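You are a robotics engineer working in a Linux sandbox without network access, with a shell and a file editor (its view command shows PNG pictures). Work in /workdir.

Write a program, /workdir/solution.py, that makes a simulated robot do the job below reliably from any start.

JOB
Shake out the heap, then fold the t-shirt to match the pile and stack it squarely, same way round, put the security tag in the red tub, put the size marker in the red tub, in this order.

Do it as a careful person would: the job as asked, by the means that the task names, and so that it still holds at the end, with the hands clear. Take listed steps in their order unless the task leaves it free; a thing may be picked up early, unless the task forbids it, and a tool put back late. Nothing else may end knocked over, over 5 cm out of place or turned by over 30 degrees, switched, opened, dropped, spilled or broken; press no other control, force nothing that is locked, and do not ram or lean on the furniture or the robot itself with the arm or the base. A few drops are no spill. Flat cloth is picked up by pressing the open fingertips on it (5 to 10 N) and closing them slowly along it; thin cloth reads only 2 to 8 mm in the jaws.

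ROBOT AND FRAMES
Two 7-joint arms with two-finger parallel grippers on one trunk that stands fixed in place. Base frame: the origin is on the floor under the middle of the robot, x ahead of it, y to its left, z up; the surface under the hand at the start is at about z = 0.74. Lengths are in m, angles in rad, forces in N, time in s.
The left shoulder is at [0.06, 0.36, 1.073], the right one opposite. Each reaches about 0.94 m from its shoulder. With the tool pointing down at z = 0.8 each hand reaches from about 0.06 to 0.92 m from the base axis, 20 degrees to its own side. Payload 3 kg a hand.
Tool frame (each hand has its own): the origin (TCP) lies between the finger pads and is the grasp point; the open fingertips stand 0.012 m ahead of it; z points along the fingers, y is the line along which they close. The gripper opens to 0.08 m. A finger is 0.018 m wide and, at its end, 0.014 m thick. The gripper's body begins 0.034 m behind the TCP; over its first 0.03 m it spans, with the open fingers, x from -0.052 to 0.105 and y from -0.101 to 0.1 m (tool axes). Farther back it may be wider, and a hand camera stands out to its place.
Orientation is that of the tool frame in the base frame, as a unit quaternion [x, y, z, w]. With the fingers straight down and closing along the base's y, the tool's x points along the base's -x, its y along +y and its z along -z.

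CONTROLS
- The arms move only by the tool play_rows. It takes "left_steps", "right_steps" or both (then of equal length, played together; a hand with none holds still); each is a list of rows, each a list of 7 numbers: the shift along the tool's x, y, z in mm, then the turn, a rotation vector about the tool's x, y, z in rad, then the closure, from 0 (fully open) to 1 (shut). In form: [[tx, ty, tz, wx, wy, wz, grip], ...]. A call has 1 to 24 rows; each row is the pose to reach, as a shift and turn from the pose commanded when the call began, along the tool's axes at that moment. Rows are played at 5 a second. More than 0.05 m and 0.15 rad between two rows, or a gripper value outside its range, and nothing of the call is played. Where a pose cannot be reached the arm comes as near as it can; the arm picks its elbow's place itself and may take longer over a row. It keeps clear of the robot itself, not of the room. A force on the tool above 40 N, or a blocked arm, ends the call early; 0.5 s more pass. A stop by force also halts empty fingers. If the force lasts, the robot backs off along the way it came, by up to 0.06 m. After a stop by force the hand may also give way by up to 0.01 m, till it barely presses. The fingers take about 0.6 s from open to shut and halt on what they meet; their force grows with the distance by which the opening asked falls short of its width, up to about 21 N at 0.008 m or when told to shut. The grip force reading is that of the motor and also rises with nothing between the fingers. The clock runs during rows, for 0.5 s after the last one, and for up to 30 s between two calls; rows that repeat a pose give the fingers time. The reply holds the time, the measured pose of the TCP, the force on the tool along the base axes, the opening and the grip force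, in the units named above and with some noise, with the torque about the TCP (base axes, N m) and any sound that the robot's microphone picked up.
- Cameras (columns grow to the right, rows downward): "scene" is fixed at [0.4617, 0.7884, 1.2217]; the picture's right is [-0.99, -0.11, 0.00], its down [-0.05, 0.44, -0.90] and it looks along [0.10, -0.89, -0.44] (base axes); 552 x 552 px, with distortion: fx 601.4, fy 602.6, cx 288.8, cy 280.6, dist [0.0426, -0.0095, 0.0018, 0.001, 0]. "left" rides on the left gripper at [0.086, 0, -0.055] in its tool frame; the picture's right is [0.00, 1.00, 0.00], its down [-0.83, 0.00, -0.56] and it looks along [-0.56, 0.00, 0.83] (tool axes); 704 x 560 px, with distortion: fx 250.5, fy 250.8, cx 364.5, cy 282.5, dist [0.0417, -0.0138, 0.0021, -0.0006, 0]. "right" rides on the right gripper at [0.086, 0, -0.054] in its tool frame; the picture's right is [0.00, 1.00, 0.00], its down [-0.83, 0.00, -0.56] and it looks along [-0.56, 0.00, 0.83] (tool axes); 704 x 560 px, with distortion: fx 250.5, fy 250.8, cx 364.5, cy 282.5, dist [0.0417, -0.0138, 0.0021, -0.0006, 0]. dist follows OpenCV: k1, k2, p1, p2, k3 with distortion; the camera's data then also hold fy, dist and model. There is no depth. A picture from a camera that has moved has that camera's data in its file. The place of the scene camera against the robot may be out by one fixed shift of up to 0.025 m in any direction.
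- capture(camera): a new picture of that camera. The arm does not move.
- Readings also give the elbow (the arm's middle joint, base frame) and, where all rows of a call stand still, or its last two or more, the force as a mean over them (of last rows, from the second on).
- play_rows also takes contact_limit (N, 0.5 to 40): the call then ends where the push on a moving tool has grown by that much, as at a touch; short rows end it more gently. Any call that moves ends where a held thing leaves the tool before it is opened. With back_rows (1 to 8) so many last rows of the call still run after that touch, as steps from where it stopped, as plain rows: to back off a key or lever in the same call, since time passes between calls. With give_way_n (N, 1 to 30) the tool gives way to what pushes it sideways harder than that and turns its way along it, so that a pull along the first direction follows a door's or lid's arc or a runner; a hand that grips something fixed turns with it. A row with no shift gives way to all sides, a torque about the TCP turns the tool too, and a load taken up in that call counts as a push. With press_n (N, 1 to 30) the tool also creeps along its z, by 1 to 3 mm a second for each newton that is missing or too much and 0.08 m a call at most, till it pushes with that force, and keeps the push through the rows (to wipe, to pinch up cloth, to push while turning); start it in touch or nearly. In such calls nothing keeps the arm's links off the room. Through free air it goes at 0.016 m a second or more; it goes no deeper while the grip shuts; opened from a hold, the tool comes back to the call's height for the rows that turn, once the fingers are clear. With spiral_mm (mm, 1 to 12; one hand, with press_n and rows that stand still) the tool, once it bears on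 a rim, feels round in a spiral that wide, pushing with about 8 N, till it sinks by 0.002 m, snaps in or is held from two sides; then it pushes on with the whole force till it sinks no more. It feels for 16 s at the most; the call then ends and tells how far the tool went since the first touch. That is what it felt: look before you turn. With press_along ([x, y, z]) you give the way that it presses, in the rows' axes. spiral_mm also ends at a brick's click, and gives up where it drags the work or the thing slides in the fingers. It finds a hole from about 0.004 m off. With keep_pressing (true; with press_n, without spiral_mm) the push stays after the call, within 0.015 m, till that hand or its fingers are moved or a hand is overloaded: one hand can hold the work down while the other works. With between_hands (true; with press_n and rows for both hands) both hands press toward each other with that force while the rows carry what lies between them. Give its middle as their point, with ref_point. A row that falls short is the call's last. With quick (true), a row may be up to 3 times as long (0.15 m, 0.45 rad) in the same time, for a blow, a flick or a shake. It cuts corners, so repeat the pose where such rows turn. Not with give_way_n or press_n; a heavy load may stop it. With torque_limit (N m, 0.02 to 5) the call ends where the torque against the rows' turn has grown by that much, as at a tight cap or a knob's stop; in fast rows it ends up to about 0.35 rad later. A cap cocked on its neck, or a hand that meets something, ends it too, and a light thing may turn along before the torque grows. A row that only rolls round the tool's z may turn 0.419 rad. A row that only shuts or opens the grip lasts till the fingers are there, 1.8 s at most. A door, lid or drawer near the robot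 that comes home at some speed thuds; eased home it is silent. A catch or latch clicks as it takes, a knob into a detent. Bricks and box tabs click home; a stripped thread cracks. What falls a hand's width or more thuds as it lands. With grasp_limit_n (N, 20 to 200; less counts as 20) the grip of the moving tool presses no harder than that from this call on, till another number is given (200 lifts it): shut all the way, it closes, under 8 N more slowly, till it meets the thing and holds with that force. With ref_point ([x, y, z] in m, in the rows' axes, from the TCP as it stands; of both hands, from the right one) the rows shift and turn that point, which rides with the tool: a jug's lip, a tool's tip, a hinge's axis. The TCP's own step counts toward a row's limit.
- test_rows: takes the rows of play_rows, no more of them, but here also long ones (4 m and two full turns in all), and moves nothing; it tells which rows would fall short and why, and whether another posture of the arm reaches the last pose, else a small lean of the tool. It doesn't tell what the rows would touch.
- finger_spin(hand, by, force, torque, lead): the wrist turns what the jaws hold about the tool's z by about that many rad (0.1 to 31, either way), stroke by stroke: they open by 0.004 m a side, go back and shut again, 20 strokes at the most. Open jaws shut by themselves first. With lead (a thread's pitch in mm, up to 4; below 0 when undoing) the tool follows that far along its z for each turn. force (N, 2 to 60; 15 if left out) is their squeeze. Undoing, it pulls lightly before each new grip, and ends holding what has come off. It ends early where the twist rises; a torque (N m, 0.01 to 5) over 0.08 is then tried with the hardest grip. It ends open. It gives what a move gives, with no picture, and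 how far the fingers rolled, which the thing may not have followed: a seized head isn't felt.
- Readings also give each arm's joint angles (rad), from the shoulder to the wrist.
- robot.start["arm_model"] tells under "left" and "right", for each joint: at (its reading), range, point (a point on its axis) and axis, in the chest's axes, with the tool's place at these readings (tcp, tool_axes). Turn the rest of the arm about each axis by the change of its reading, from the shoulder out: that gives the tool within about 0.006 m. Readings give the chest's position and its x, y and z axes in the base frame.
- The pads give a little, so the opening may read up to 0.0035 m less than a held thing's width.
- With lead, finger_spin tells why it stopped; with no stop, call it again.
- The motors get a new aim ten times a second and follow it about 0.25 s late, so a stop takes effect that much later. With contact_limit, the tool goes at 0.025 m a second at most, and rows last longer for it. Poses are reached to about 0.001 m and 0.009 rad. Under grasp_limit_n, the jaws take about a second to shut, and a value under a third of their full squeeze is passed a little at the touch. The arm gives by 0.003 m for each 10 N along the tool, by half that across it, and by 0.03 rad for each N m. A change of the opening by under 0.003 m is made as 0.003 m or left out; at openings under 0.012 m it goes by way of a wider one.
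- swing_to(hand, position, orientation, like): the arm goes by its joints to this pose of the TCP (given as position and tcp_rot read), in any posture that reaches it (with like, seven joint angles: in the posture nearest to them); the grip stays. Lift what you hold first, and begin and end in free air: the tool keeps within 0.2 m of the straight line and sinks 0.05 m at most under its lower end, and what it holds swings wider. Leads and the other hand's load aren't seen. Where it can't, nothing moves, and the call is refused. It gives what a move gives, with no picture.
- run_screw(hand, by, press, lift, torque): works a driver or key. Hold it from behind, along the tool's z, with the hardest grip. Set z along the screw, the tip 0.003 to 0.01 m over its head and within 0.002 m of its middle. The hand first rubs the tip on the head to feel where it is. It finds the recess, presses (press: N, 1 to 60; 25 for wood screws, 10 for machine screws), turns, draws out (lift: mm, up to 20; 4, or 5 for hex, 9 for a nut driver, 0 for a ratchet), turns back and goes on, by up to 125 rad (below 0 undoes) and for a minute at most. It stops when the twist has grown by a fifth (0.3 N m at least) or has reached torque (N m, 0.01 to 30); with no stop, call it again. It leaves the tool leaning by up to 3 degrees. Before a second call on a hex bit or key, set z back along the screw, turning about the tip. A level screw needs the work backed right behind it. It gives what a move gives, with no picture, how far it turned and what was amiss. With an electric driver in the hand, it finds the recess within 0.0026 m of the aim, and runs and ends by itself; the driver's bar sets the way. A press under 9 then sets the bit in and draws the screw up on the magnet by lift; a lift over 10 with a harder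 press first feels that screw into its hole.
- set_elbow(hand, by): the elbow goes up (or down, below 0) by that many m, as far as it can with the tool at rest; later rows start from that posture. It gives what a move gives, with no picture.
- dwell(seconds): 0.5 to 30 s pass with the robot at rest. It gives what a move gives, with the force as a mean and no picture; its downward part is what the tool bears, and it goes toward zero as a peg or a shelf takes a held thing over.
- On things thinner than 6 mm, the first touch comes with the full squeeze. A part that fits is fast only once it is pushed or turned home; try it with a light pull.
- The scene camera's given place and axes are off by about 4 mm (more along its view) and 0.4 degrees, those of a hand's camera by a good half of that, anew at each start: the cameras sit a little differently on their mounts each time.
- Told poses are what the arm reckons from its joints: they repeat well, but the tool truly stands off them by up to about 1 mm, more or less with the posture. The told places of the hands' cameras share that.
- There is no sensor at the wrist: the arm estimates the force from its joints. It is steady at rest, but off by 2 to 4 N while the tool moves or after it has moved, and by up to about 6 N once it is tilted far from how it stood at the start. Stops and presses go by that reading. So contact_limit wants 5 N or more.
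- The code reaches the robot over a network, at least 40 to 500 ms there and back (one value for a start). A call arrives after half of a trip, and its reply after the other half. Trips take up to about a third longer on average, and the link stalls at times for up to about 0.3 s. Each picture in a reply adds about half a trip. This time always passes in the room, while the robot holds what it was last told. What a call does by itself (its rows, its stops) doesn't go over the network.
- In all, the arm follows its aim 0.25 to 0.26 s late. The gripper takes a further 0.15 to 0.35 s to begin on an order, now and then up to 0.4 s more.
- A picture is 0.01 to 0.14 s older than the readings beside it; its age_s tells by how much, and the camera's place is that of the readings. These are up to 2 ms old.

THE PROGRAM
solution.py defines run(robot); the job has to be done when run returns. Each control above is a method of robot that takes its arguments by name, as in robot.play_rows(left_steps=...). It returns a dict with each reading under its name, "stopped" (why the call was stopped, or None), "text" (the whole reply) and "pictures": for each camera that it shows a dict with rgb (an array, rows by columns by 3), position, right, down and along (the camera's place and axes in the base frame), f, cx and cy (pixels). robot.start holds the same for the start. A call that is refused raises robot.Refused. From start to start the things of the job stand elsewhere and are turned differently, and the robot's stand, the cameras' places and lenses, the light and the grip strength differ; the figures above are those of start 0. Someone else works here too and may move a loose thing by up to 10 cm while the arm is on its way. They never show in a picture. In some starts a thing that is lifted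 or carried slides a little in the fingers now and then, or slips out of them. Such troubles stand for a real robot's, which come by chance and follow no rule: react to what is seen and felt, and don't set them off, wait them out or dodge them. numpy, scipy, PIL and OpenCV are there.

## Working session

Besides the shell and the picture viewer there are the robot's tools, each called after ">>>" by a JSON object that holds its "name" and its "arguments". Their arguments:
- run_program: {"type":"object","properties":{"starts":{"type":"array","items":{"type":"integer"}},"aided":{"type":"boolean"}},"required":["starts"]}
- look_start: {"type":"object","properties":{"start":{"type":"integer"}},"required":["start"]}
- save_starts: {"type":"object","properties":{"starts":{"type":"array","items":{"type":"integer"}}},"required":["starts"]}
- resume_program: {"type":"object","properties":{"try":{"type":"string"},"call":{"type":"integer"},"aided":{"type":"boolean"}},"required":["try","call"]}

Start 0 reads:
time: 0.0
left_position: [0.4043, 0.0673, 1.1022]
left_tcp_rot: [-0.001, 1.0, 0.0, -0.001]
left_contact_force: [0.0, 0.0, 0.0]
left_ft_torque: [0.0, 0.0, 0.0]
left_finger_gap: 0.0799
left_grasp_force: 0.0
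left_joint angles: [0.565, -0.314, 0.127, 2.323, 0.045, 1.131, 0.67]
left_elbow: [0.038, 0.362, 1.399]
right_position: [0.572, -0.3679, 1.0196]
right_tcp_rot: [-0.001, 1.0, 0.0, 0.0]
right_contact_force: [0.0, 0.0, 0.0]
right_ft_torque: [0.0, 0.0, 0.0]
right_finger_gap: 0.0799
right_grasp_force: 0.0
right_joint angles: [-0.017, -0.045, 0.002, 2.264, 0.0, 0.922, -0.017]
right_elbow: [0.1279, -0.3611, 1.3919]
chest position: [-0.0002, 0.0002, 1.073]
chest axes: [[1.0, 0.0004, 0.0], [-0.0004, 1.0, 0.0], [0.0, 0.0, 1.0]]
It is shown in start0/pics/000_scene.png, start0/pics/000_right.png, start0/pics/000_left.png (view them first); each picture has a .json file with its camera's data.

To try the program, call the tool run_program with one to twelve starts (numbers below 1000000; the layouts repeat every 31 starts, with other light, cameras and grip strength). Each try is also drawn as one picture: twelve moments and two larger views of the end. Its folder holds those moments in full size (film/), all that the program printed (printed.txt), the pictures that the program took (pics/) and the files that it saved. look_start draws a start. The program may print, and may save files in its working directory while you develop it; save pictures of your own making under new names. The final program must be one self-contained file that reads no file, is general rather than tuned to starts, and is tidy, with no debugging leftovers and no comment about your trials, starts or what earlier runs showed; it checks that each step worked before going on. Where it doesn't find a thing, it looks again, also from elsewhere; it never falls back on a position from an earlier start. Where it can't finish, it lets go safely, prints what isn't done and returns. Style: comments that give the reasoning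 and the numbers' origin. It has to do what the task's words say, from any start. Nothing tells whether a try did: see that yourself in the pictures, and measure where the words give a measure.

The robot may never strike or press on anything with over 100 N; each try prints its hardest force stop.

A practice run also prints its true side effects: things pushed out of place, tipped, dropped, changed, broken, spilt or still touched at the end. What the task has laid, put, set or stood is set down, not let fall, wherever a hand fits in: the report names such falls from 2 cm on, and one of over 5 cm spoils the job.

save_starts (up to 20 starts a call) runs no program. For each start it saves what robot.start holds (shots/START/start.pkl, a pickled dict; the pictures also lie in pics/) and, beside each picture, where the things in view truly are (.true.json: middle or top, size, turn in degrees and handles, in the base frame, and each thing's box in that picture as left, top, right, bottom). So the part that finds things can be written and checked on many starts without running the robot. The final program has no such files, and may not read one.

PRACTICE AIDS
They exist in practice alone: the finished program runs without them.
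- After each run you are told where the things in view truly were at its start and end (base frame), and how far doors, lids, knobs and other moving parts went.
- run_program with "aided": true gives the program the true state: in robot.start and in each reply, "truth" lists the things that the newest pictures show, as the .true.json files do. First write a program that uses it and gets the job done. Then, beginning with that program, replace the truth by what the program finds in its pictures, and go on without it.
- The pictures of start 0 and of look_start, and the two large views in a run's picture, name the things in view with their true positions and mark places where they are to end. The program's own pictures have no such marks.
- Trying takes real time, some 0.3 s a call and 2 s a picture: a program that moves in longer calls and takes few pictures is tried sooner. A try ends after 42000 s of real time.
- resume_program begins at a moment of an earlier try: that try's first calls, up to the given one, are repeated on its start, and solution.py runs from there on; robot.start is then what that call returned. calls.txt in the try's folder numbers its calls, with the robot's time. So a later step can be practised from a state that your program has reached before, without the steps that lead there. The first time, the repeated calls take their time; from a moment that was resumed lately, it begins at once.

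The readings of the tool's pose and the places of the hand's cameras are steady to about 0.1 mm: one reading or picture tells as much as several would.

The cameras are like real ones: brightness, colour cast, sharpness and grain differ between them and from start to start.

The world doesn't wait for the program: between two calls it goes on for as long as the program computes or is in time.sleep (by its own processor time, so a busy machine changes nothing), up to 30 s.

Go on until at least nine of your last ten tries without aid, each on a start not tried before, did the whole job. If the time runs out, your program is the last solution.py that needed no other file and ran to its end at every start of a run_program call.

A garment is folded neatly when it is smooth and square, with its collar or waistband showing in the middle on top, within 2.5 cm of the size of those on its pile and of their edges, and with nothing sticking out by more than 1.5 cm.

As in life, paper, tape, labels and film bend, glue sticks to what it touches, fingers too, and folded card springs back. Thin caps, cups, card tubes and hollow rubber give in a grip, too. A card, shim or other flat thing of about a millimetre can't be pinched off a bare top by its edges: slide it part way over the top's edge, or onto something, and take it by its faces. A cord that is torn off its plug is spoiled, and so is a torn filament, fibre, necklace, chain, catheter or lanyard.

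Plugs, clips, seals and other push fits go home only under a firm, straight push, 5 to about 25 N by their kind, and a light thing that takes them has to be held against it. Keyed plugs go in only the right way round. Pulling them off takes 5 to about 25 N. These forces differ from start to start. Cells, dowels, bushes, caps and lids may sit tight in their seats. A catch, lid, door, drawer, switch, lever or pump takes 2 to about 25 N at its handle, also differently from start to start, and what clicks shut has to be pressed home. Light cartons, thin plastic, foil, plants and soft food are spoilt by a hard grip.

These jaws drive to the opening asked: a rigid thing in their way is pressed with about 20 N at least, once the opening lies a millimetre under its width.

```bash
cd /workdir; ls -laR . | head -50; cat start0/pics/*.json; nproc; python3 -c "import numpy, scipy, cv2, PIL; print(numpy.__version__, scipy.__version__, cv2.__version__, PIL.__version__)"
```

```text
.:
total 16
drwxr-xr-x  4 agent agent 4096 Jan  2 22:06 .
drwxr-xr-x 22 root  root  4096 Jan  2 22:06 ..
drwxr-xr-x  2 agent agent 4096 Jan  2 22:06 pics
drwxr-xr-x  3 agent agent 4096 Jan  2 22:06 start0

./pics:
total 8
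drwxr-xr-x 2 agent agent 4096 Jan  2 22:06 .
drwxr-xr-x 4 agent agent 4096 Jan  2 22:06 ..

./start0:
total 12
drwxr-xr-x 3 agent agent 4096 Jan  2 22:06 .
drwxr-xr-x 4 agent agent 4096 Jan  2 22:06 ..
drwxr-xr-x 2 agent agent 4096 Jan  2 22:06 pics

./start0/pics:
total 1528
drwxr-xr-x 2 agent agent   4096 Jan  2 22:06 .
drwxr-xr-x 3 agent agent   4096 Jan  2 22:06 ..
-rw-r--r-- 1 agent agent    273 Jan  1  1970 000_left.json
-rw-r--r-- 1 agent agent 604430 Jan  1  1970 000_left.png
-rw-r--r-- 1 agent agent    275 Jan  1  1970 000_right.json
-rw-r--r-- 1 agent agent 446050 Jan  1  1970 000_right.png
-rw-r--r-- 1 agent agent    272 Jan  1  1970 000_scene.json
-rw-r--r-- 1 agent agent 487768 Jan  1  1970 000_scene.png
{"position": [0.3187, 0.0674, 1.1563], "right": [-0.0016, 1.0, 0.0007], "down": [0.8283, 0.001, 0.5602], "along": [0.5602, 0.0015, -0.8283], "f": 250.5, "cx": 364.5, "cy": 282.5, "fy": 250.8, "dist": [0.0417, -0.0138, 0.0021, -0.0006, 0], "model": "radial", "age_s": 0.022}{"position": [0.4863, -0.3689, 1.0726], "right": [-0.0011, 1.0, 0.0012], "down": [0.8267, 0.0002, 0.5628], "along": [0.5628, 0.0016, -0.8267], "f": 250.5, "cx": 364.5, "cy": 282.5, "fy": 250.8, "dist": [0.0417, -0.0138, 0.0021, -0.0006, 0], "model": "radial", "age_s": 0.028}{"position": [0.4617, 0.7884, 1.2217], "right": [-0.994, -0.1091, 0.0], "down": [-0.048, 0.4374, -0.898], "along": [0.098, -0.8926, -0.4401], "f": 601.4, "cx": 288.8, "cy": 280.6, "fy": 602.6, "dist": [0.0426, -0.0095, 0.0018, 0.001, 0], "model": "radial", "age_s": 0.095}2
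2.3.5 1.16.1 4.12.0 12.3.0
```

View /workdir/start0/pics/000_scene.png

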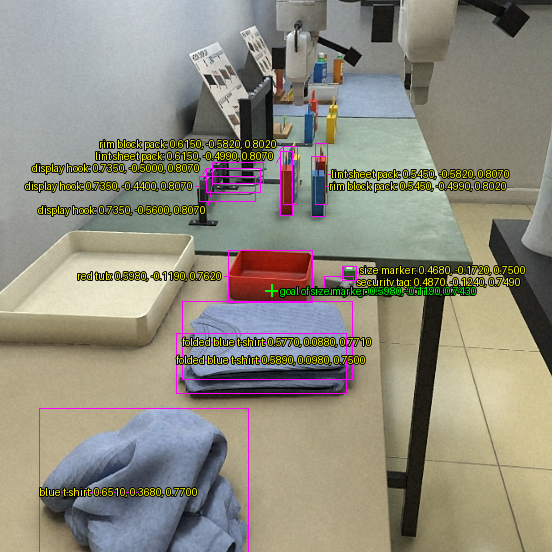

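View /workdir/start0/pics/000_right.png

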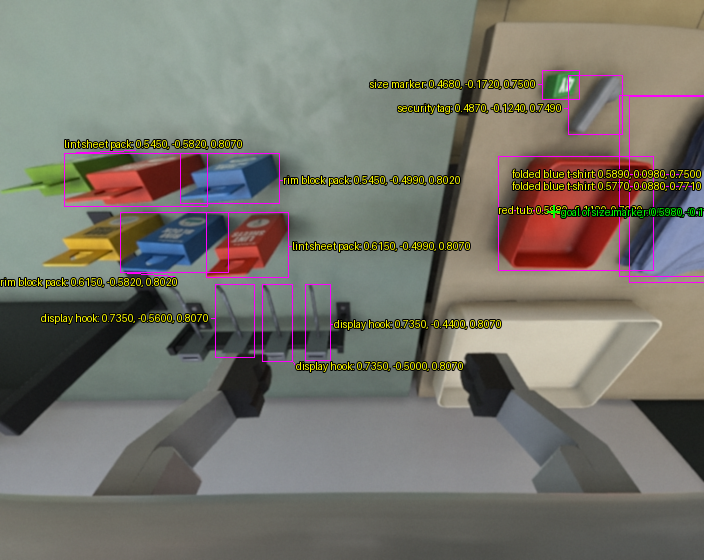

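View /workdir/start0/pics/000_left.png

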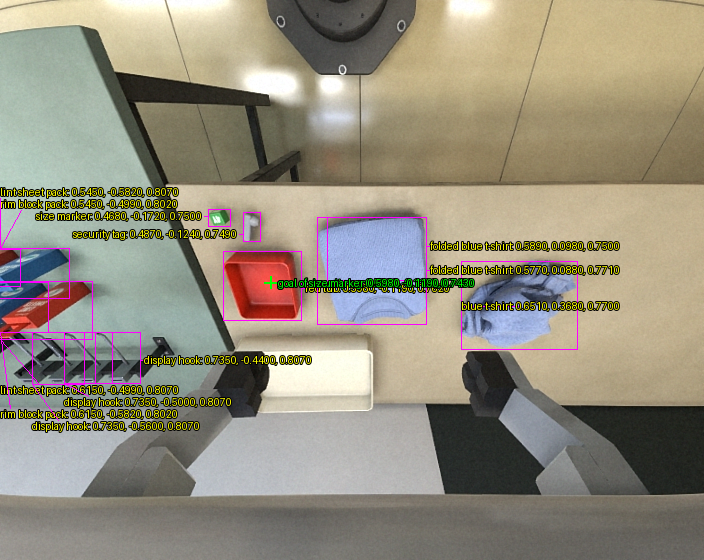

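>>> {"name": "save_starts", "arguments": {"starts": [0,1,2,3,4,5,6,7,8,9,10,11,12,13,14,15,16,17,18,19]}}

```text
shots/0: start.pkl, pics/000_scene.true.json, pics/000_right.true.json, pics/000_left.true.json
shots/1: start.pkl, pics/000_scene.true.json, pics/000_right.true.json, pics/000_left.true.json
shots/2: start.pkl, pics/000_scene.true.json, pics/000_right.true.json, pics/000_left.true.json
shots/3: start.pkl, pics/000_scene.true.json, pics/000_right.true.json, pics/000_left.true.json
shots/4: start.pkl, pics/000_scene.true.json, pics/000_right.true.json, pics/000_left.true.json
shots/5: start.pkl, pics/000_scene.true.json, pics/000_right.true.json, pics/000_left.true.json
shots/6: start.pkl, pics/000_scene.true.json, pics/000_right.true.json, pics/000_left.true.json
shots/7: start.pkl, pics/000_scene.true.json, pics/000_right.true.json, pics/000_left.true.json
shots/8: start.pkl, pics/000_scene.true.json, pics/000_right.true.json, pics/000_left.true.json
shots/9: start.pkl, pics/000_scene.true.json, pics/000_right.true.json, pics/000_left.true.json
shots/10: start.pkl, pics/000_scene.true.json, pics/000_right.true.json, pics/000_left.true.json
shots/11: start.pkl, pics/000_scene.true.json, pics/000_right.true.json, pics/000_left.true.json
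shots/12: start.pkl, pics/000_scene.true.json, pics/000_right.true.json, pics/000_left.true.json
shots/13: start.pkl, pics/000_scene.true.json, pics/000_right.true.json, pics/000_left.true.json
shots/14: start.pkl, pics/000_scene.true.json, pics/000_right.true.json, pics/000_left.true.json
shots/15: start.pkl, pics/000_scene.true.json, pics/000_right.true.json, pics/000_left.true.json
shots/16: start.pkl, pics/000_scene.true.json, pics/000_right.true.json, pics/000_left.true.json
shots/17: start.pkl, pics/000_scene.true.json, pics/000_right.true.json, pics/000_left.true.json
shots/18: start.pkl, pics/000_scene.true.json, pics/000_right.true.json, pics/000_left.true.json
shots/19: start.pkl, pics/000_scene.true.json, pics/000_right.true.json, pics/000_left.true.json
```

```bash
cd /workdir; ls shots/0 shots/0/pics; cat shots/0/pics/000_left.true.json; echo; python3 -c "
import pickle
d=pickle.load(open('shots/0/start.pkl','rb'))
for k,v in d.items():
    if k=='pictures':
        for c,p in v.items(): print(c,{a:(b if a!='rgb' else b.shape) for a,b in p.items()})
    else: print(k,':',v)
"
```

```text
shots/0:
pics
start.pkl

shots/0/pics:
000_left.json
000_left.png
000_left.true.json
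000_right.json
000_right.png
000_right.true.json
000_scene.json
000_scene.png
000_scene.true.json
{"time_s": 0.0, "things": [{"name": "blue t-shirt", "centre": [0.651, 0.368, 0.77], "corners": [[0.555, 0.385, 0.743], [0.665, 0.279, 0.749], [0.759, 0.366, 0.751], [0.611, 0.481, 0.748]], "top_z": 0.838, "own_corners": [[0.722, 0.376, 0.742], [0.666, 0.369, 0.741], [0.615, 0.469, 0.741], [0.711, 0.292, 0.741]], "lies_open": 0.2, "neck": [0.564, 0.394, 0.744], "box": [461, 261, 577, 349]}, {"name": "security tag", "centre": [0.487, -0.124, 0.749], "size": [0.05, 0.018, 0.022], "yaw": 162.0, "tilt": 90, "foot_top_z": [0.74, 0.758], "box": [243, 212, 260, 241]}, {"name": "red tub", "top": [0.598, -0.119, 0.743], "size": [0.1, 0.12], "yaw": -91.0}, {"name": "size marker", "centre": [0.468, -0.172, 0.75], "size": [0.02, 0.02, 0.02], "yaw": -82.0, "tilt": 0, "foot_top_z": [0.74, 0.76], "box": [208, 209, 230, 226]}, {"name": "lint sheet pack", "centre": [0.615, -0.499, 0.807], "size": [0.044, 0.026, 0.134], "yaw": -86.0, "tilt": 0, "foot_top_z": [0.74, 0.874], "box": [-13, 281, 92, 339]}, {"name": "rim block pack", "centre": [0.545, -0.499, 0.802], "size": [0.046, 0.026, 0.124], "yaw": -85.0, "tilt": 0, "foot_top_z": [0.74, 0.864], "box": [-27, 248, 69, 298]}, {"name": "display hook", "centre": [0.735, -0.44, 0.807], "size": [0.03, 0.117, 0.046], "yaw": -90.0, "tilt": 1, "foot_top_z": [0.783, 0.831], "box": [95, 332, 140, 383]}, {"name": "lint sheet pack", "centre": [0.545, -0.582, 0.807], "size": [0.044, 0.026, 0.134], "yaw": -85.0, "tilt": 0, "foot_top_z": [0.74, 0.874], "box": [-27, 249, 20, 286]}, {"name": "display hook", "centre": [0.735, -0.5, 0.807], "size": [0.03, 0.117, 0.046], "yaw": -90.0, "tilt": 1, "foot_top_z": [0.783, 0.831], "box": [64, 332, 112, 383]}, {"name": "rim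 block pack", "centre": [0.615, -0.582, 0.802], "size": [0.046, 0.026, 0.124], "yaw": -94.0, "tilt": 0, "foot_top_z": [0.74, 0.864], "box": [-27, 282, 48, 332]}, {"name": "display hook", "centre": [0.735, -0.56, 0.807], "size": [0.03, 0.117, 0.046], "yaw": -90.0, "tilt": 1, "foot_top_z": [0.783, 0.831], "box": [32, 332, 84, 384]}, {"name": "red tub", "centre": [0.598, -0.119, 0.762], "size": [0.11, 0.13, 0.045], "yaw": -91.0, "tilt": 0, "foot_top_z": [0.74, 0.785], "box": [223, 251, 301, 320]}, {"name": "folded blue t-shirt", "centre": [0.577, 0.088, 0.771], "size": [0.189, 0.229, 0.021], "yaw": -82.0, "tilt": 0, "foot_top_z": [0.761, 0.782], "box": [317, 217, 426, 324]}, {"name": "folded blue t-shirt", "centre": [0.589, 0.098, 0.75], "size": [0.189, 0.229, 0.021], "yaw": -84.0, "tilt": 0, "foot_top_z": [0.738, 0.762], "box": [327, 217, 426, 280]}]}
stopped : None
text : time: 0.0
left_position: [0.4043, 0.0673, 1.1022]
left_tcp_rot: [-0.001, 1.0, 0.0, -0.001]
left_contact_force: [0.0, 0.0, 0.0]
left_ft_torque: [0.0, 0.0, 0.0]
left_finger_gap: 0.0799
left_grasp_force: 0.0
left_joint angles: [0.565, -0.314, 0.127, 2.323, 0.045, 1.131, 0.67]
left_elbow: [0.038, 0.362, 1.399]
right_position: [0.572, -0.3679, 1.0196]
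right_tcp_rot: [-0.001, 1.0, 0.0, 0.0]
right_contact_force: [0.0, 0.0, 0.0]
right_ft_torque: [0.0, 0.0, 0.0]
right_finger_gap: 0.0799
right_grasp_force: 0.0
right_joint angles: [-0.017, -0.045, 0.002, 2.264, 0.0, 0.922, -0.017]
right_elbow: [0.1279, -0.3611, 1.3919]
chest position: [-0.0002, 0.0002, 1.073]
chest axes: [[1.0, 0.0004, 0.0], [-0.0004, 1.0, 0.0], [0.0, 0.0, 1.0]]
time : 0.0
left_position : [0.4043, 0.0673, 1.1022]
left_tcp_rot : [-0.001, 1.0, 0.0, -0.001]
left_contact_force : [0.0, 0.0, 0.0]
left_ft_torque : [0.0, 0.0, 0.0]
left_finger_gap : 0.0799
left_grasp_force : 0.0
left_joint angles : [0.565, -0.314, 0.127, 2.323, 0.045, 1.131, 0.67]
left_elbow : [0.038, 0.362, 1.399]
right_position : [0.572, -0.3679, 1.0196]
right_tcp_rot : [-0.001, 1.0, 0.0, 0.0]
right_contact_force : [0.0, 0.0, 0.0]
right_ft_torque : [0.0, 0.0, 0.0]
right_finger_gap : 0.0799
right_grasp_force : 0.0
right_joint angles : [-0.017, -0.045, 0.002, 2.264, 0.0, 0.922, -0.017]
right_elbow : [0.1279, -0.3611, 1.3919]
chest position : [-0.0002, 0.0002, 1.073]
chest axes : [[1.0, 0.0004, 0.0], [-0.0004, 1.0, 0.0], [0.0, 0.0, 1.0]]
scene {'position': array([0.4617, 0.7884, 1.2217]), 'right': array([-0.994 , -0.1091,  0.    ]), 'down': array([-0.048 ,  0.4374, -0.898 ]), 'along': array([ 0.098 , -0.8926, -0.4401]), 'f': 601.4, 'cx': 288.8, 'cy': 280.6, 'fy': 602.6, 'dist': array([ 0.0426, -0.0095,  0.0018,  0.001 ,  0.    ]), 'model': 'radial', 'age_s': 0.095, 'rgb': (552, 552, 3)}
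right {'position': array([ 0.4863, -0.3689,  1.0726]), 'right': array([-0.0011,  1.    ,  0.0012]), 'down': array([8.267e-01, 2.000e-04, 5.628e-01]), 'along': array([ 0.5628,  0.0016, -0.8267]), 'f': 250.5, 'cx': 364.5, 'cy': 282.5, 'fy': 250.8, 'dist': array([ 0.0417, -0.0138,  0.0021, -0.0006,  0.    ]), 'model': 'radial', 'age_s': 0.028, 'rgb': (560, 704, 3)}
left {'position': array([0.3187, 0.0674, 1.1563]), 'right': array([-1.6e-03,  1.0e+00,  7.0e-04]), 'down': array([0.8283, 0.001 , 0.5602]), 'along': array([ 0.5602,  0.0015, -0.8283]), 'f': 250.5, 'cx': 364.5, 'cy': 282.5, 'fy': 250.8, 'dist': array([ 0.0417, -0.0138,  0.0021, -0.0006,  0.    ]), 'model': 'radial', 'age_s': 0.022, 'rgb': (560, 704, 3)}
arm_model : {'left': {'at': [0.56549, -0.31329, 0.12758, 2.32373, 0.04555, 1.13062, 0.66951], 'range': [[-2.86234, 2.86234], [-1.72788, 1.72788], [-2.86234, 2.86234], [0.10472, 3.03687], [-2.86234, 2.86234], [-0.57596, 3.12414], [-3.64774, 2.07694]], 'point': [[0.06, 0.36, 0.0], [0.06, 0.36, 0.0], [-0.0222, 0.4122, 0.3006], [0.0379, 0.3616, 0.3258], [0.3357, 0.1218, 0.2362], [0.3357, 0.1218, 0.2362], [0.4046, 0.0673, 0.1291]], 'axis': [[0.0, 0.0, -1.0], [0.5358, 0.8443, 0.0], [0.2602, -0.1651, -0.9513], [0.6337, 0.7726, 0.0392], [-0.7095, 0.5603, 0.4275], [0.619, 0.7854, -0.0019], [0.0023, 0.0006, 1.0]], 'slides': [False, False, False, False, False, False, False], 'tcp': [0.4044, 0.0672, 0.0291], 'tool_axes': [[-1.0, -0.0019, 0.0023], [-0.0019, 1.0, -0.0006], [-0.0023, -0.0006, -1.0]]}, 'right': {'at': [-0.01728, -0.0452, 0.00157, 2.26404, 0.0, 0.92206, -0.01676], 'range': [[-2.86234, 2.86234], [-1.72788, 1.72788], [-2.86234, 2.86234], [0.10472, 3.03687], [-2.86234, 2.86234], [-0.57596, 3.12414], [-3.64774, 2.07694]], 'point': [[0.06, -0.36, 0.0], [0.06, -0.36, 0.0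], [0.0457, -0.3598, 0.3157], [0.1281, -0.361, 0.3194], [0.484, -0.3667, 0.1534], [0.484, -0.3667, 0.1534], [0.5721, -0.3681, 0.0465]], 'axis': [[0.0, 0.0, 1.0], [0.0173, 0.9999, 0.0], [-0.0452, 0.0008, 0.999], [0.0157, 0.9999, -0.0001], [0.7972, -0.0126, -0.6036], [0.0158, 0.9999, 0.0], [0.0008, 0.0, -1.0]], 'slides': [False, False, False, False, False, False, False], 'tcp': [0.5722, -0.3681, -0.0535], 'tool_axes': [[-1.0, -0.001, -0.0008], [-0.001, 1.0, 0.0], [0.0008, 0.0, -1.0]]}}
```

>>> {"name": "save_starts", "arguments": {"starts": [20,21,22,23,24,25,26,27,28,29,30,31,32,33,34,35,36,37,38,39]}}

```text
shots/20: start.pkl, pics/000_scene.true.json, pics/000_right.true.json, pics/000_left.true.json
shots/21: start.pkl, pics/000_scene.true.json, pics/000_right.true.json, pics/000_left.true.json
shots/22: start.pkl, pics/000_scene.true.json, pics/000_right.true.json, pics/000_left.true.json
shots/23: start.pkl, pics/000_scene.true.json, pics/000_right.true.json, pics/000_left.true.json
shots/24: start.pkl, pics/000_scene.true.json, pics/000_right.true.json, pics/000_left.true.json
shots/25: start.pkl, pics/000_scene.true.json, pics/000_right.true.json, pics/000_left.true.json
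shots/26: start.pkl, pics/000_scene.true.json, pics/000_right.true.json, pics/000_left.true.json
shots/27: start.pkl, pics/000_scene.true.json, pics/000_right.true.json, pics/000_left.true.json
shots/28: start.pkl, pics/000_scene.true.json, pics/000_right.true.json, pics/000_left.true.json
shots/29: start.pkl, pics/000_scene.true.json, pics/000_right.true.json, pics/000_left.true.json
shots/30: start.pkl, pics/000_scene.true.json, pics/000_right.true.json, pics/000_left.true.json
shots/31: start.pkl, pics/000_scene.true.json, pics/000_right.true.json, pics/000_left.true.json
shots/32: start.pkl, pics/000_scene.true.json, pics/000_right.true.json, pics/000_left.true.json
shots/33: start.pkl, pics/000_scene.true.json, pics/000_right.true.json, pics/000_left.true.json
shots/34: start.pkl, pics/000_scene.true.json, pics/000_right.true.json, pics/000_left.true.json
shots/35: start.pkl, pics/000_scene.true.json, pics/000_right.true.json, pics/000_left.true.json
shots/36: start.pkl, pics/000_scene.true.json, pics/000_right.true.json, pics/000_left.true.json
shots/37: start.pkl, pics/000_scene.true.json, pics/000_right.true.json, pics/000_left.true.json
shots/38: start.pkl, pics/000_scene.true.json, pics/000_right.true.json, pics/000_left.true.json
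shots/39: start.pkl, pics/000_scene.true.json, pics/000_right.true.json, pics/000_left.true.json
```

```bash
cd /workdir; mkdir -p dev; cat > dev/sheet.py <<'E'
import pickle,sys,numpy as np,cv2
def sheet(ims,cols,scale=1.0):
    ims=[cv2.resize(i,None,fx=scale,fy=scale,interpolation=cv2.INTER_AREA) for i in ims]
    h=max(i.shape[0] for i in ims); w=max(i.shape[1] for i in ims)
    rows=(len(ims)+cols-1)//cols
    S=np.zeros((rows*h,cols*w,3),np.uint8)
    for k,i in enumerate(ims):
        S[k//cols*h:k//cols*h+i.shape[0],k%cols*w:k%cols*w+i.shape[1]]=i
    return S
if __name__=='__main__':
    for cam in ['left','scene','right']:
        for g in range(2):
            ims=[]
            for s in range(g*16,g*16+16):
                d=pickle.load(open(f'shots/{s}/start.pkl','rb'))
                if cam not in d['pictures']: continue
                im=d['pictures'][cam]['rgb'][:,:,::-1].copy()
                cv2.putText(im,str(s),(10,40),0,1.3,(0,255,255),3)
                ims.append(im)
            cv2.imwrite(f'dev/{cam}{g}.png',sheet(ims,4,0.65))
E
python3 dev/sheet.py; python3 -c "
import json,pickle,numpy as np
for s in range(40):
    d=pickle.load(open(f'shots/{s}/start.pkl','rb'))
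    th={}
    for c in ['left','right','scene']:
        for t in json.load(open(f'shots/{s}/pics/000_{c}.true.json'))['things']:
            th[(t['name'],str(t.get('centre',t.get('top'))))]=t
    print(s,'L',d['left_position'],'R',d['right_position'],'scene',d['pictures']['scene']['position'],d['pictures']['scene']['along'], d['chest position'])
    for (n,_),t in sorted(th.items()):
        if any(w in n for w in ['shirt','tub','tag','marker']) and 'centre' in t: print('    ',n,t['centre'],t.get('size'),t.get('yaw'),t.get('tilt'),t.get('foot_top_z'),t.get('lies_open'))
" | head -120
```

```text
0 L [0.4043, 0.0673, 1.1022] R [0.572, -0.3679, 1.0196] scene [0.4617 0.7884 1.2217] [ 0.098  -0.8926 -0.4401] [-0.0002, 0.0002, 1.073]
     blue t-shirt [0.651, 0.368, 0.77] None None None None 0.2
     folded blue t-shirt [0.577, 0.088, 0.771] [0.189, 0.229, 0.021] -82.0 0 [0.761, 0.782] None
     folded blue t-shirt [0.589, 0.098, 0.75] [0.189, 0.229, 0.021] -84.0 0 [0.738, 0.762] None
     red tub [0.598, -0.119, 0.762] [0.11, 0.13, 0.045] -91.0 0 [0.74, 0.785] None
     security tag [0.487, -0.124, 0.749] [0.05, 0.018, 0.022] 162.0 90 [0.74, 0.758] None
     size marker [0.468, -0.172, 0.75] [0.02, 0.02, 0.02] -82.0 0 [0.74, 0.76] None
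1 L [0.6442, 0.2052, 1.0793] R [0.499, -0.3143, 1.0938] scene [0.3934 0.7227 1.3824] [ 0.1549 -0.776  -0.6114] [-0.0002, -0.0, 1.0731]
     blue t-shirt [0.668, 0.393, 0.77] None None None None 0.2
     folded blue t-shirt [0.571, 0.076, 0.771] [0.189, 0.229, 0.021] -96.0 0 [0.761, 0.782] None
     folded blue t-shirt [0.581, 0.074, 0.75] [0.189, 0.229, 0.021] -98.0 0 [0.738, 0.762] None
     red tub [0.653, -0.163, 0.762] [0.11, 0.13, 0.045] -90.0 0 [0.74, 0.785] None
     security tag [0.482, -0.1, 0.749] [0.05, 0.018, 0.022] -159.0 90 [0.74, 0.758] None
     size marker [0.545, -0.14, 0.75] [0.02, 0.02, 0.02] 71.0 0 [0.74, 0.76] None
2 L [0.6051, 0.1406, 1.0232] R [0.4856, -0.3597, 1.0532] scene [0.8906 0.3297 1.5837] [-0.2904 -0.4621 -0.8379] [0.0001, -0.0001, 1.0731]
     blue t-shirt [0.651, 0.317, 0.77] None None None None 0.2
     folded blue t-shirt [0.576, 0.022, 0.771] [0.189, 0.229, 0.021] -88.0 0 [0.761, 0.782] None
     folded blue t-shirt [0.586, 0.027, 0.75] [0.189, 0.229, 0.021] -90.0 0 [0.738, 0.762] None
     red tub [0.627, -0.203, 0.762] [0.11, 0.13, 0.045] -103.0 0 [0.74, 0.785] None
     security tag [0.466, -0.219, 0.751] [0.05, 0.018, 0.022] -52.0 0 [0.74, 0.762] None
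     size marker [0.475, -0.136, 0.75] [0.02, 0.02, 0.02] -128.0 0 [0.74, 0.76] None
3 L [0.515, 0.2129, 1.022] R [0.463, -0.229, 1.0779] scene [ 0.8763 -0.2931  1.5812] [-0.3073  0.4321 -0.8479] [-0.0, -0.0003, 1.073]
     blue t-shirt [0.669, 0.493, 0.77] None None None None 0.2
     folded blue t-shirt [0.576, 0.174, 0.771] [0.189, 0.229, 0.021] -79.0 0 [0.761, 0.782] None
     folded blue t-shirt [0.587, 0.186, 0.75] [0.189, 0.229, 0.021] -82.0 0 [0.738, 0.762] None
     red tub [0.65, -0.057, 0.762] [0.11, 0.13, 0.045] -85.0 0 [0.74, 0.785] None
     security tag [0.533, -0.047, 0.749] [0.05, 0.018, 0.022] 75.0 90 [0.74, 0.758] None
     size marker [0.549, -0.12, 0.75] [0.02, 0.02, 0.02] -116.0 0 [0.74, 0.76] None
4 L [0.5965, 0.1924, 1.0518] R [0.4888, -0.1754, 1.066] scene [0.4212 0.6793 1.5645] [ 0.1174 -0.5883 -0.8001] [0.0, -0.0002, 1.0728]
     blue t-shirt [0.668, 0.493, 0.77] None None None None 0.2
     folded blue t-shirt [0.567, 0.143, 0.771] [0.189, 0.229, 0.021] -88.0 0 [0.761, 0.782] None
     folded blue t-shirt [0.577, 0.148, 0.75] [0.189, 0.229, 0.021] -90.0 0 [0.738, 0.762] None
     red tub [0.577, -0.137, 0.762] [0.11, 0.13, 0.045] -158.0 0 [0.74, 0.785] None
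     security tag [0.517, -0.007, 0.751] [0.05, 0.018, 0.022] -64.0 0 [0.74, 0.762] None
     size marker [0.467, 0.004, 0.75] [0.02, 0.02, 0.02] -133.0 0 [0.74, 0.76] None
5 L [0.6642, 0.1915, 1.0124] R [0.5087, -0.2861, 1.0135] scene [ 0.7418 -0.6253  1.352 ] [-0.228   0.7386 -0.6344] [0.0001, -0.0, 1.0732]
     blue t-shirt [0.669, 0.393, 0.77] None None None None 0.2
     folded blue t-shirt [0.583, 0.071, 0.771] [0.189, 0.229, 0.021] -95.0 0 [0.761, 0.782] None
     folded blue t-shirt [0.593, 0.069, 0.75] [0.189, 0.229, 0.021] -97.0 0 [0.738, 0.762] None
     red tub [0.634, -0.145, 0.762] [0.11, 0.13, 0.045] -100.0 0 [0.74, 0.785] None
     security tag [0.492, -0.201, 0.749] [0.05, 0.018, 0.022] 15.0 90 [0.74, 0.758] None
     size marker [0.466, -0.094, 0.75] [0.02, 0.02, 0.02] 159.0 0 [0.74, 0.76] None
6 L [0.5067, 0.1518, 1.0076] R [0.6061, -0.3247, 1.0233] scene [0.8124 0.6617 1.4188] [-0.1489 -0.7121 -0.6861] [0.0001, 0.0, 1.0729]
     blue t-shirt [0.668, 0.393, 0.77] None None None None 0.2
     folded blue t-shirt [0.582, 0.057, 0.771] [0.189, 0.229, 0.021] -89.0 0 [0.761, 0.782] None
     folded blue t-shirt [0.592, 0.061, 0.75] [0.189, 0.229, 0.021] -91.0 0 [0.738, 0.762] None
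     red tub [0.67, -0.162, 0.762] [0.11, 0.13, 0.045] -91.0 0 [0.74, 0.785] None
     security tag [0.549, -0.163, 0.749] [0.05, 0.018, 0.022] -23.0 90 [0.74, 0.758] None
     size marker [0.485, -0.132, 0.75] [0.02, 0.02, 0.02] -147.0 0 [0.74, 0.76] None
7 L [0.4824, 0.0534, 1.0269] R [0.5186, -0.3121, 1.0233] scene [ 0.539  -0.8866  1.669 ] [ 0.0057  0.71   -0.7042] [-0.0001, -0.0, 1.0729]
     blue t-shirt [0.651, 0.318, 0.77] None None None None 0.2
     folded blue t-shirt [0.571, 0.037, 0.771] [0.189, 0.229, 0.021] -82.0 0 [0.761, 0.782] None
     folded blue t-shirt [0.583, 0.047, 0.75] [0.189, 0.229, 0.021] -85.0 0 [0.738, 0.762] None
     red tub [0.581, -0.146, 0.762] [0.11, 0.13, 0.045] -92.0 0 [0.74, 0.785] None
     security tag [0.465, -0.202, 0.749] [0.05, 0.018, 0.022] -98.0 90 [0.74, 0.758] None
     size marker [0.5, -0.256, 0.75] [0.02, 0.02, 0.02] -177.0 0 [0.74, 0.76] None
8 L [0.5667, 0.1499, 1.0466] R [0.5396, -0.3093, 1.0055] scene [ 0.8536 -0.395   1.5685] [-0.3174  0.4815 -0.8169] [0.0002, 0.0001, 1.073]
     blue t-shirt [0.651, 0.417, 0.77] None None None None 0.2
     folded blue t-shirt [0.588, 0.135, 0.771] [0.189, 0.229, 0.021] -82.0 0 [0.761, 0.782] None
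     folded blue t-shirt [0.6, 0.145, 0.75] [0.189, 0.229, 0.021] -85.0 0 [0.738, 0.762] None
     red tub [0.62, -0.07, 0.762] [0.11, 0.13, 0.045] -97.0 0 [0.74, 0.785] None
     security tag [0.471, -0.069, 0.749] [0.05, 0.018, 0.022] 18.0 90 [0.74, 0.758] None
     size marker [0.473, -0.147, 0.75] [0.02, 0.02, 0.02] 79.0 0 [0.74, 0.76] None
9 L [0.6392, 0.2268, 1.0591] R [0.616, -0.3302, 1.0725] scene [0.0826 1.045  1.5308] [ 0.374  -0.7686 -0.5191] [0.0001, 0.0, 1.0729]
     blue t-shirt [0.669, 0.493, 0.77] None None None None 0.2
     folded blue t-shirt [0.578, 0.186, 0.771] [0.189, 0.229, 0.021] -84.0 0 [0.761, 0.782] None
     folded blue t-shirt [0.59, 0.195, 0.75] [0.189, 0.229, 0.021] -87.0 0 [0.738, 0.762] None
     red tub [0.636, -0.013, 0.762] [0.11, 0.13, 0.045] -88.0 0 [0.74, 0.785] None
     security tag [0.509, -0.034, 0.749] [0.05, 0.018, 0.022] 153.0 90 [0.74, 0.758] None
     size marker [0.552, -0.113, 0.75] [0.02, 0.02, 0.02] -162.0 0 [0.74, 0.76] None
10 L [0.5379, 0.161, 1.0593] R [0.4874, -0.2438, 1.1123] scene [0.7813 0.6364 1.4514] [-0.1951 -0.7016 -0.6854] [-0.0001, -0.0001, 1.073]
     blue t-shirt [0.651, 0.368, 0.77] None None None None 0.2
     folded blue t-shirt [0.557, 0.06, 0.771] [0.189, 0.229, 0.021] -89.0 0 [0.761, 0.782] None
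     folded blue t-shirt [0.567, 0.064, 0.75] [0.189, 0.229, 0.021] -92.0 0 [0.738, 0.762] None
     red tub [0.642, -0.144, 0.762] [0.11, 0.13, 0.045] -90.0 0 [0.74, 0.785] None
     security tag [0.521, -0.098, 0.749] [0.05, 0.018, 0.022] -72.0 90 [0.74, 0.758] None
     size marker [0.463, -0.094, 0.75] [0.02, 0.02, 0.02] -151.0 0 [0.74, 0.76] None
11 L [0.5407, 0.1411, 1.0374] R [0.5142, -0.323, 1.0111] scene [0.8342 0.6939 1.3612] [-0.1589 -0.7576 -0.6331] [-0.0, 0.0001, 1.0729]
     blue t-shirt [0.669, 0.393, 0.77] None None None None 0.2
     folded blue t-shirt [0.579, 0.122, 0.771] [0.189, 0.229, 0.021] -82.0 0 [0.761, 0.782] None
     folded blue t-shirt [0.59, 0.132, 0.75] [0.189, 0.229, 0.021] -85.0 0 [0.738, 0.762] None
     red tub [0.652, -0.127, 0.762] [0.11, 0.13, 0.045] -102.0 0 [0.74, 0.785] None
     security tag [0.519, -0.183, 0.749] [0.05, 0.018, 0.022] 98.0 90 [0.74, 0.758] None
     size marker [0.54, -0.104, 0.75] [0.02, 0.02, 0.02] 45.0 0 [0.74, 0.76] None
12 L [0.5646, 0.2021, 1.09] R [0.495, -0.3201, 1.047] scene [0.9061 0.5069 1.5221] [-0.2682 -0.5726 -0.7747] [0.0, -0.0001, 1.073]
     blue t-shirt [0.668, 0.393, 0.77] None None None None 0.2
     folded blue t-shirt [0.569, 0.121, 0.771] [0.189, 0.229, 0.021] -91.0 0 [0.761, 0.782] None
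     folded blue t-shirt [0.579, 0.123, 0.75] [0.189, 0.229, 0.021] -94.0 0 [0.738, 0.762] None
     red tub [0.643, -0.15, 0.762] [0.11, 0.13, 0.045] -79.0 0 [0.74, 0.785] None
     security tag [0.481, -0.128, 0.749] [0.05, 0.018, 0.022] -18.0 90 [0.74, 0.758] None
     size marker [0.53, -0.204, 0.75] [0.02, 0.02, 0.02] -53.0 0 [0.74, 0.76] None
13 L [0.4806, 0.0681, 1.024] R [0.4427, -0.388, 1.038] scene [ 0.6418 -0.5818  1.5595] [-0.0131  0.5156 -0.8567] [0.0001, -0.0, 1.0731]
     blue t-shirt [0.669, 0.293, 0.77] None None None None 0.2
     folded blue t-shirt [0.583, -0.065, 0.771] [0.189, 0.229, 0.021] -84.0 0 [0.761, 0.782] None
     folded blue t-shirt [0.594, -0.057, 0.75] [0.189, 0.229, 0.021] -87.0 0 [0.738, 0.762] None
     red tub [0.626, -0.321, 0.762] [0.11, 0.13, 0.045] 93.0 0 [0.74, 0.785] None
     security tag [0.596, -0.206, 0.749] [0.05, 0.018, 0.022] -172.0 90 [0.74, 0.758] None
     size marker [0.482, -0.253, 0.75] [0.02, 0.02, 0.02] -22.0 0 [0.74, 0.76] None
14 L [0.6522, 0.0174, 1.0863] R [0.5179, -0.4048, 1.0352] scene [ 0.7869 -0.6024  1.5072] [-0.1755  0.5746 -0.7994] [-0.0002, 0.0001, 1.073]
     blue t-shirt [0.669, 0.293, 0.77] None None None None 0.2
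     folded blue t-shirt [0.582, -0.05, 0.771] [0.189, 0.229, 0.021] -85.0 0 [0.761, 0.782] None
     folded blue t-shirt [0.594, -0.042, 0.75] [0.189, 0.229, 0.021] -87.0 0 [0.738, 0.762] None
     red tub [0.655, -0.247, 0.762] [0.11, 0.13, 0.045] -81.0 0 [0.74, 0.785] None
     security tag [0.482, -0.199, 0.749] [0.05, 0.018, 0.022] 93.0 90 [0.74, 0.758] None
     size marker [0.552, -0.274, 0.75] [0.02, 0.02, 0.02] 7.0 0 [0.74, 0.76] None
15 L [0.4804, 0.1937, 1.088] R [0.6058, -0.2241, 1.061] scene [ 0.2744 -0.6268  1.1869] [ 0.2625  0.886  -0.3822] [-0.0, -0.0, 1.0729]
     blue t-shirt [0.651, 0.468, 0.77] None None None None 0.2
     folded blue t-shirt [0.57, 0.149, 0.771] [0.189, 0.229, 0.021] -85.0 0 [0.761, 0.782] None
     folded blue t-shirt [0.582, 0.157, 0.75] [0.189, 0.229, 0.021] -87.0 0 [0.738, 0.762] None
     red tub [0.595, -0.041, 0.762] [0.11, 0.13, 0.045] -89.0 0 [0.74, 0.785] None
     security tag [0.467, -0.043, 0.749] [0.05, 0.018, 0.022] -159.0 90 [0.74, 0.758] None
     size marker [0.456, -0.1, 0.75] [0.02, 0.02, 0.02] -1.0 0 [0.74, 0.76] None
16 L [0.5023, 0.2154, 1.0854] R [0.5407, -0.1996, 1.0161] scene [0.3596 1.0706 1.6225] [ 0.1355 -0.7659 -0.6285] [-0.0001, 0.0001, 1.0729]
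     blue t-shirt [0.651, 0.468, 0.77] None None None None 0.2
     folded blue t-shirt [0.571, 0.157, 0.771] [0.189, 0.229, 0.021] -93.0 0 [0.761, 0.782] None
     folded blue t-shirt [0.581, 0.157, 0.75] [0.189, 0.229, 0.021] -96.0 0 [0.738, 0.762] None
     red tub [0.634, -0.034, 0.762] [0.11, 0.13, 0.045] -94.0 0 [0.74, 0.785] None
     security tag [0.464, -0.008, 0.749] [0.05, 0.018, 0.022] 67.0 90 [0.74, 0.758] None
     size marker [0.484, -0.105, 0.75] [0.02, 0.02, 0.02] 106.0 0 [0.74, 0.76] None
17 L [0.5826, 0.2752, 1.0151] R [0.6001, -0.1871, 1.0718] scene [ 0.6972 -0.4962  1.4315] [-0.1857  0.6616 -0.7265] [0.0001, -0.0001, 1.0731]Traceback (most recent call last):
  File "<string>", line 11, in <module>
    if any(w in n for w in ['shirt','tub','tag','marker']) and 'centre' in t: print('    ',n,t['centre'],t.get('size'),t.get('yaw'),t.get('tilt'),t.get('foot_top_z'),t.get('lies_open'))
                                                                              ~~~~~^^^^^^^^^^^^^^^^^^^^^^^^^^^^^^^^^^^^^^^^^^^^^^^^^^^^^^^^^^^^^^^^^^^^^^^^^^^^^^^^^^^^^^^^^^^^^^^^^^^^^^
BrokenPipeError: [Errno 32] Broken pipe
```

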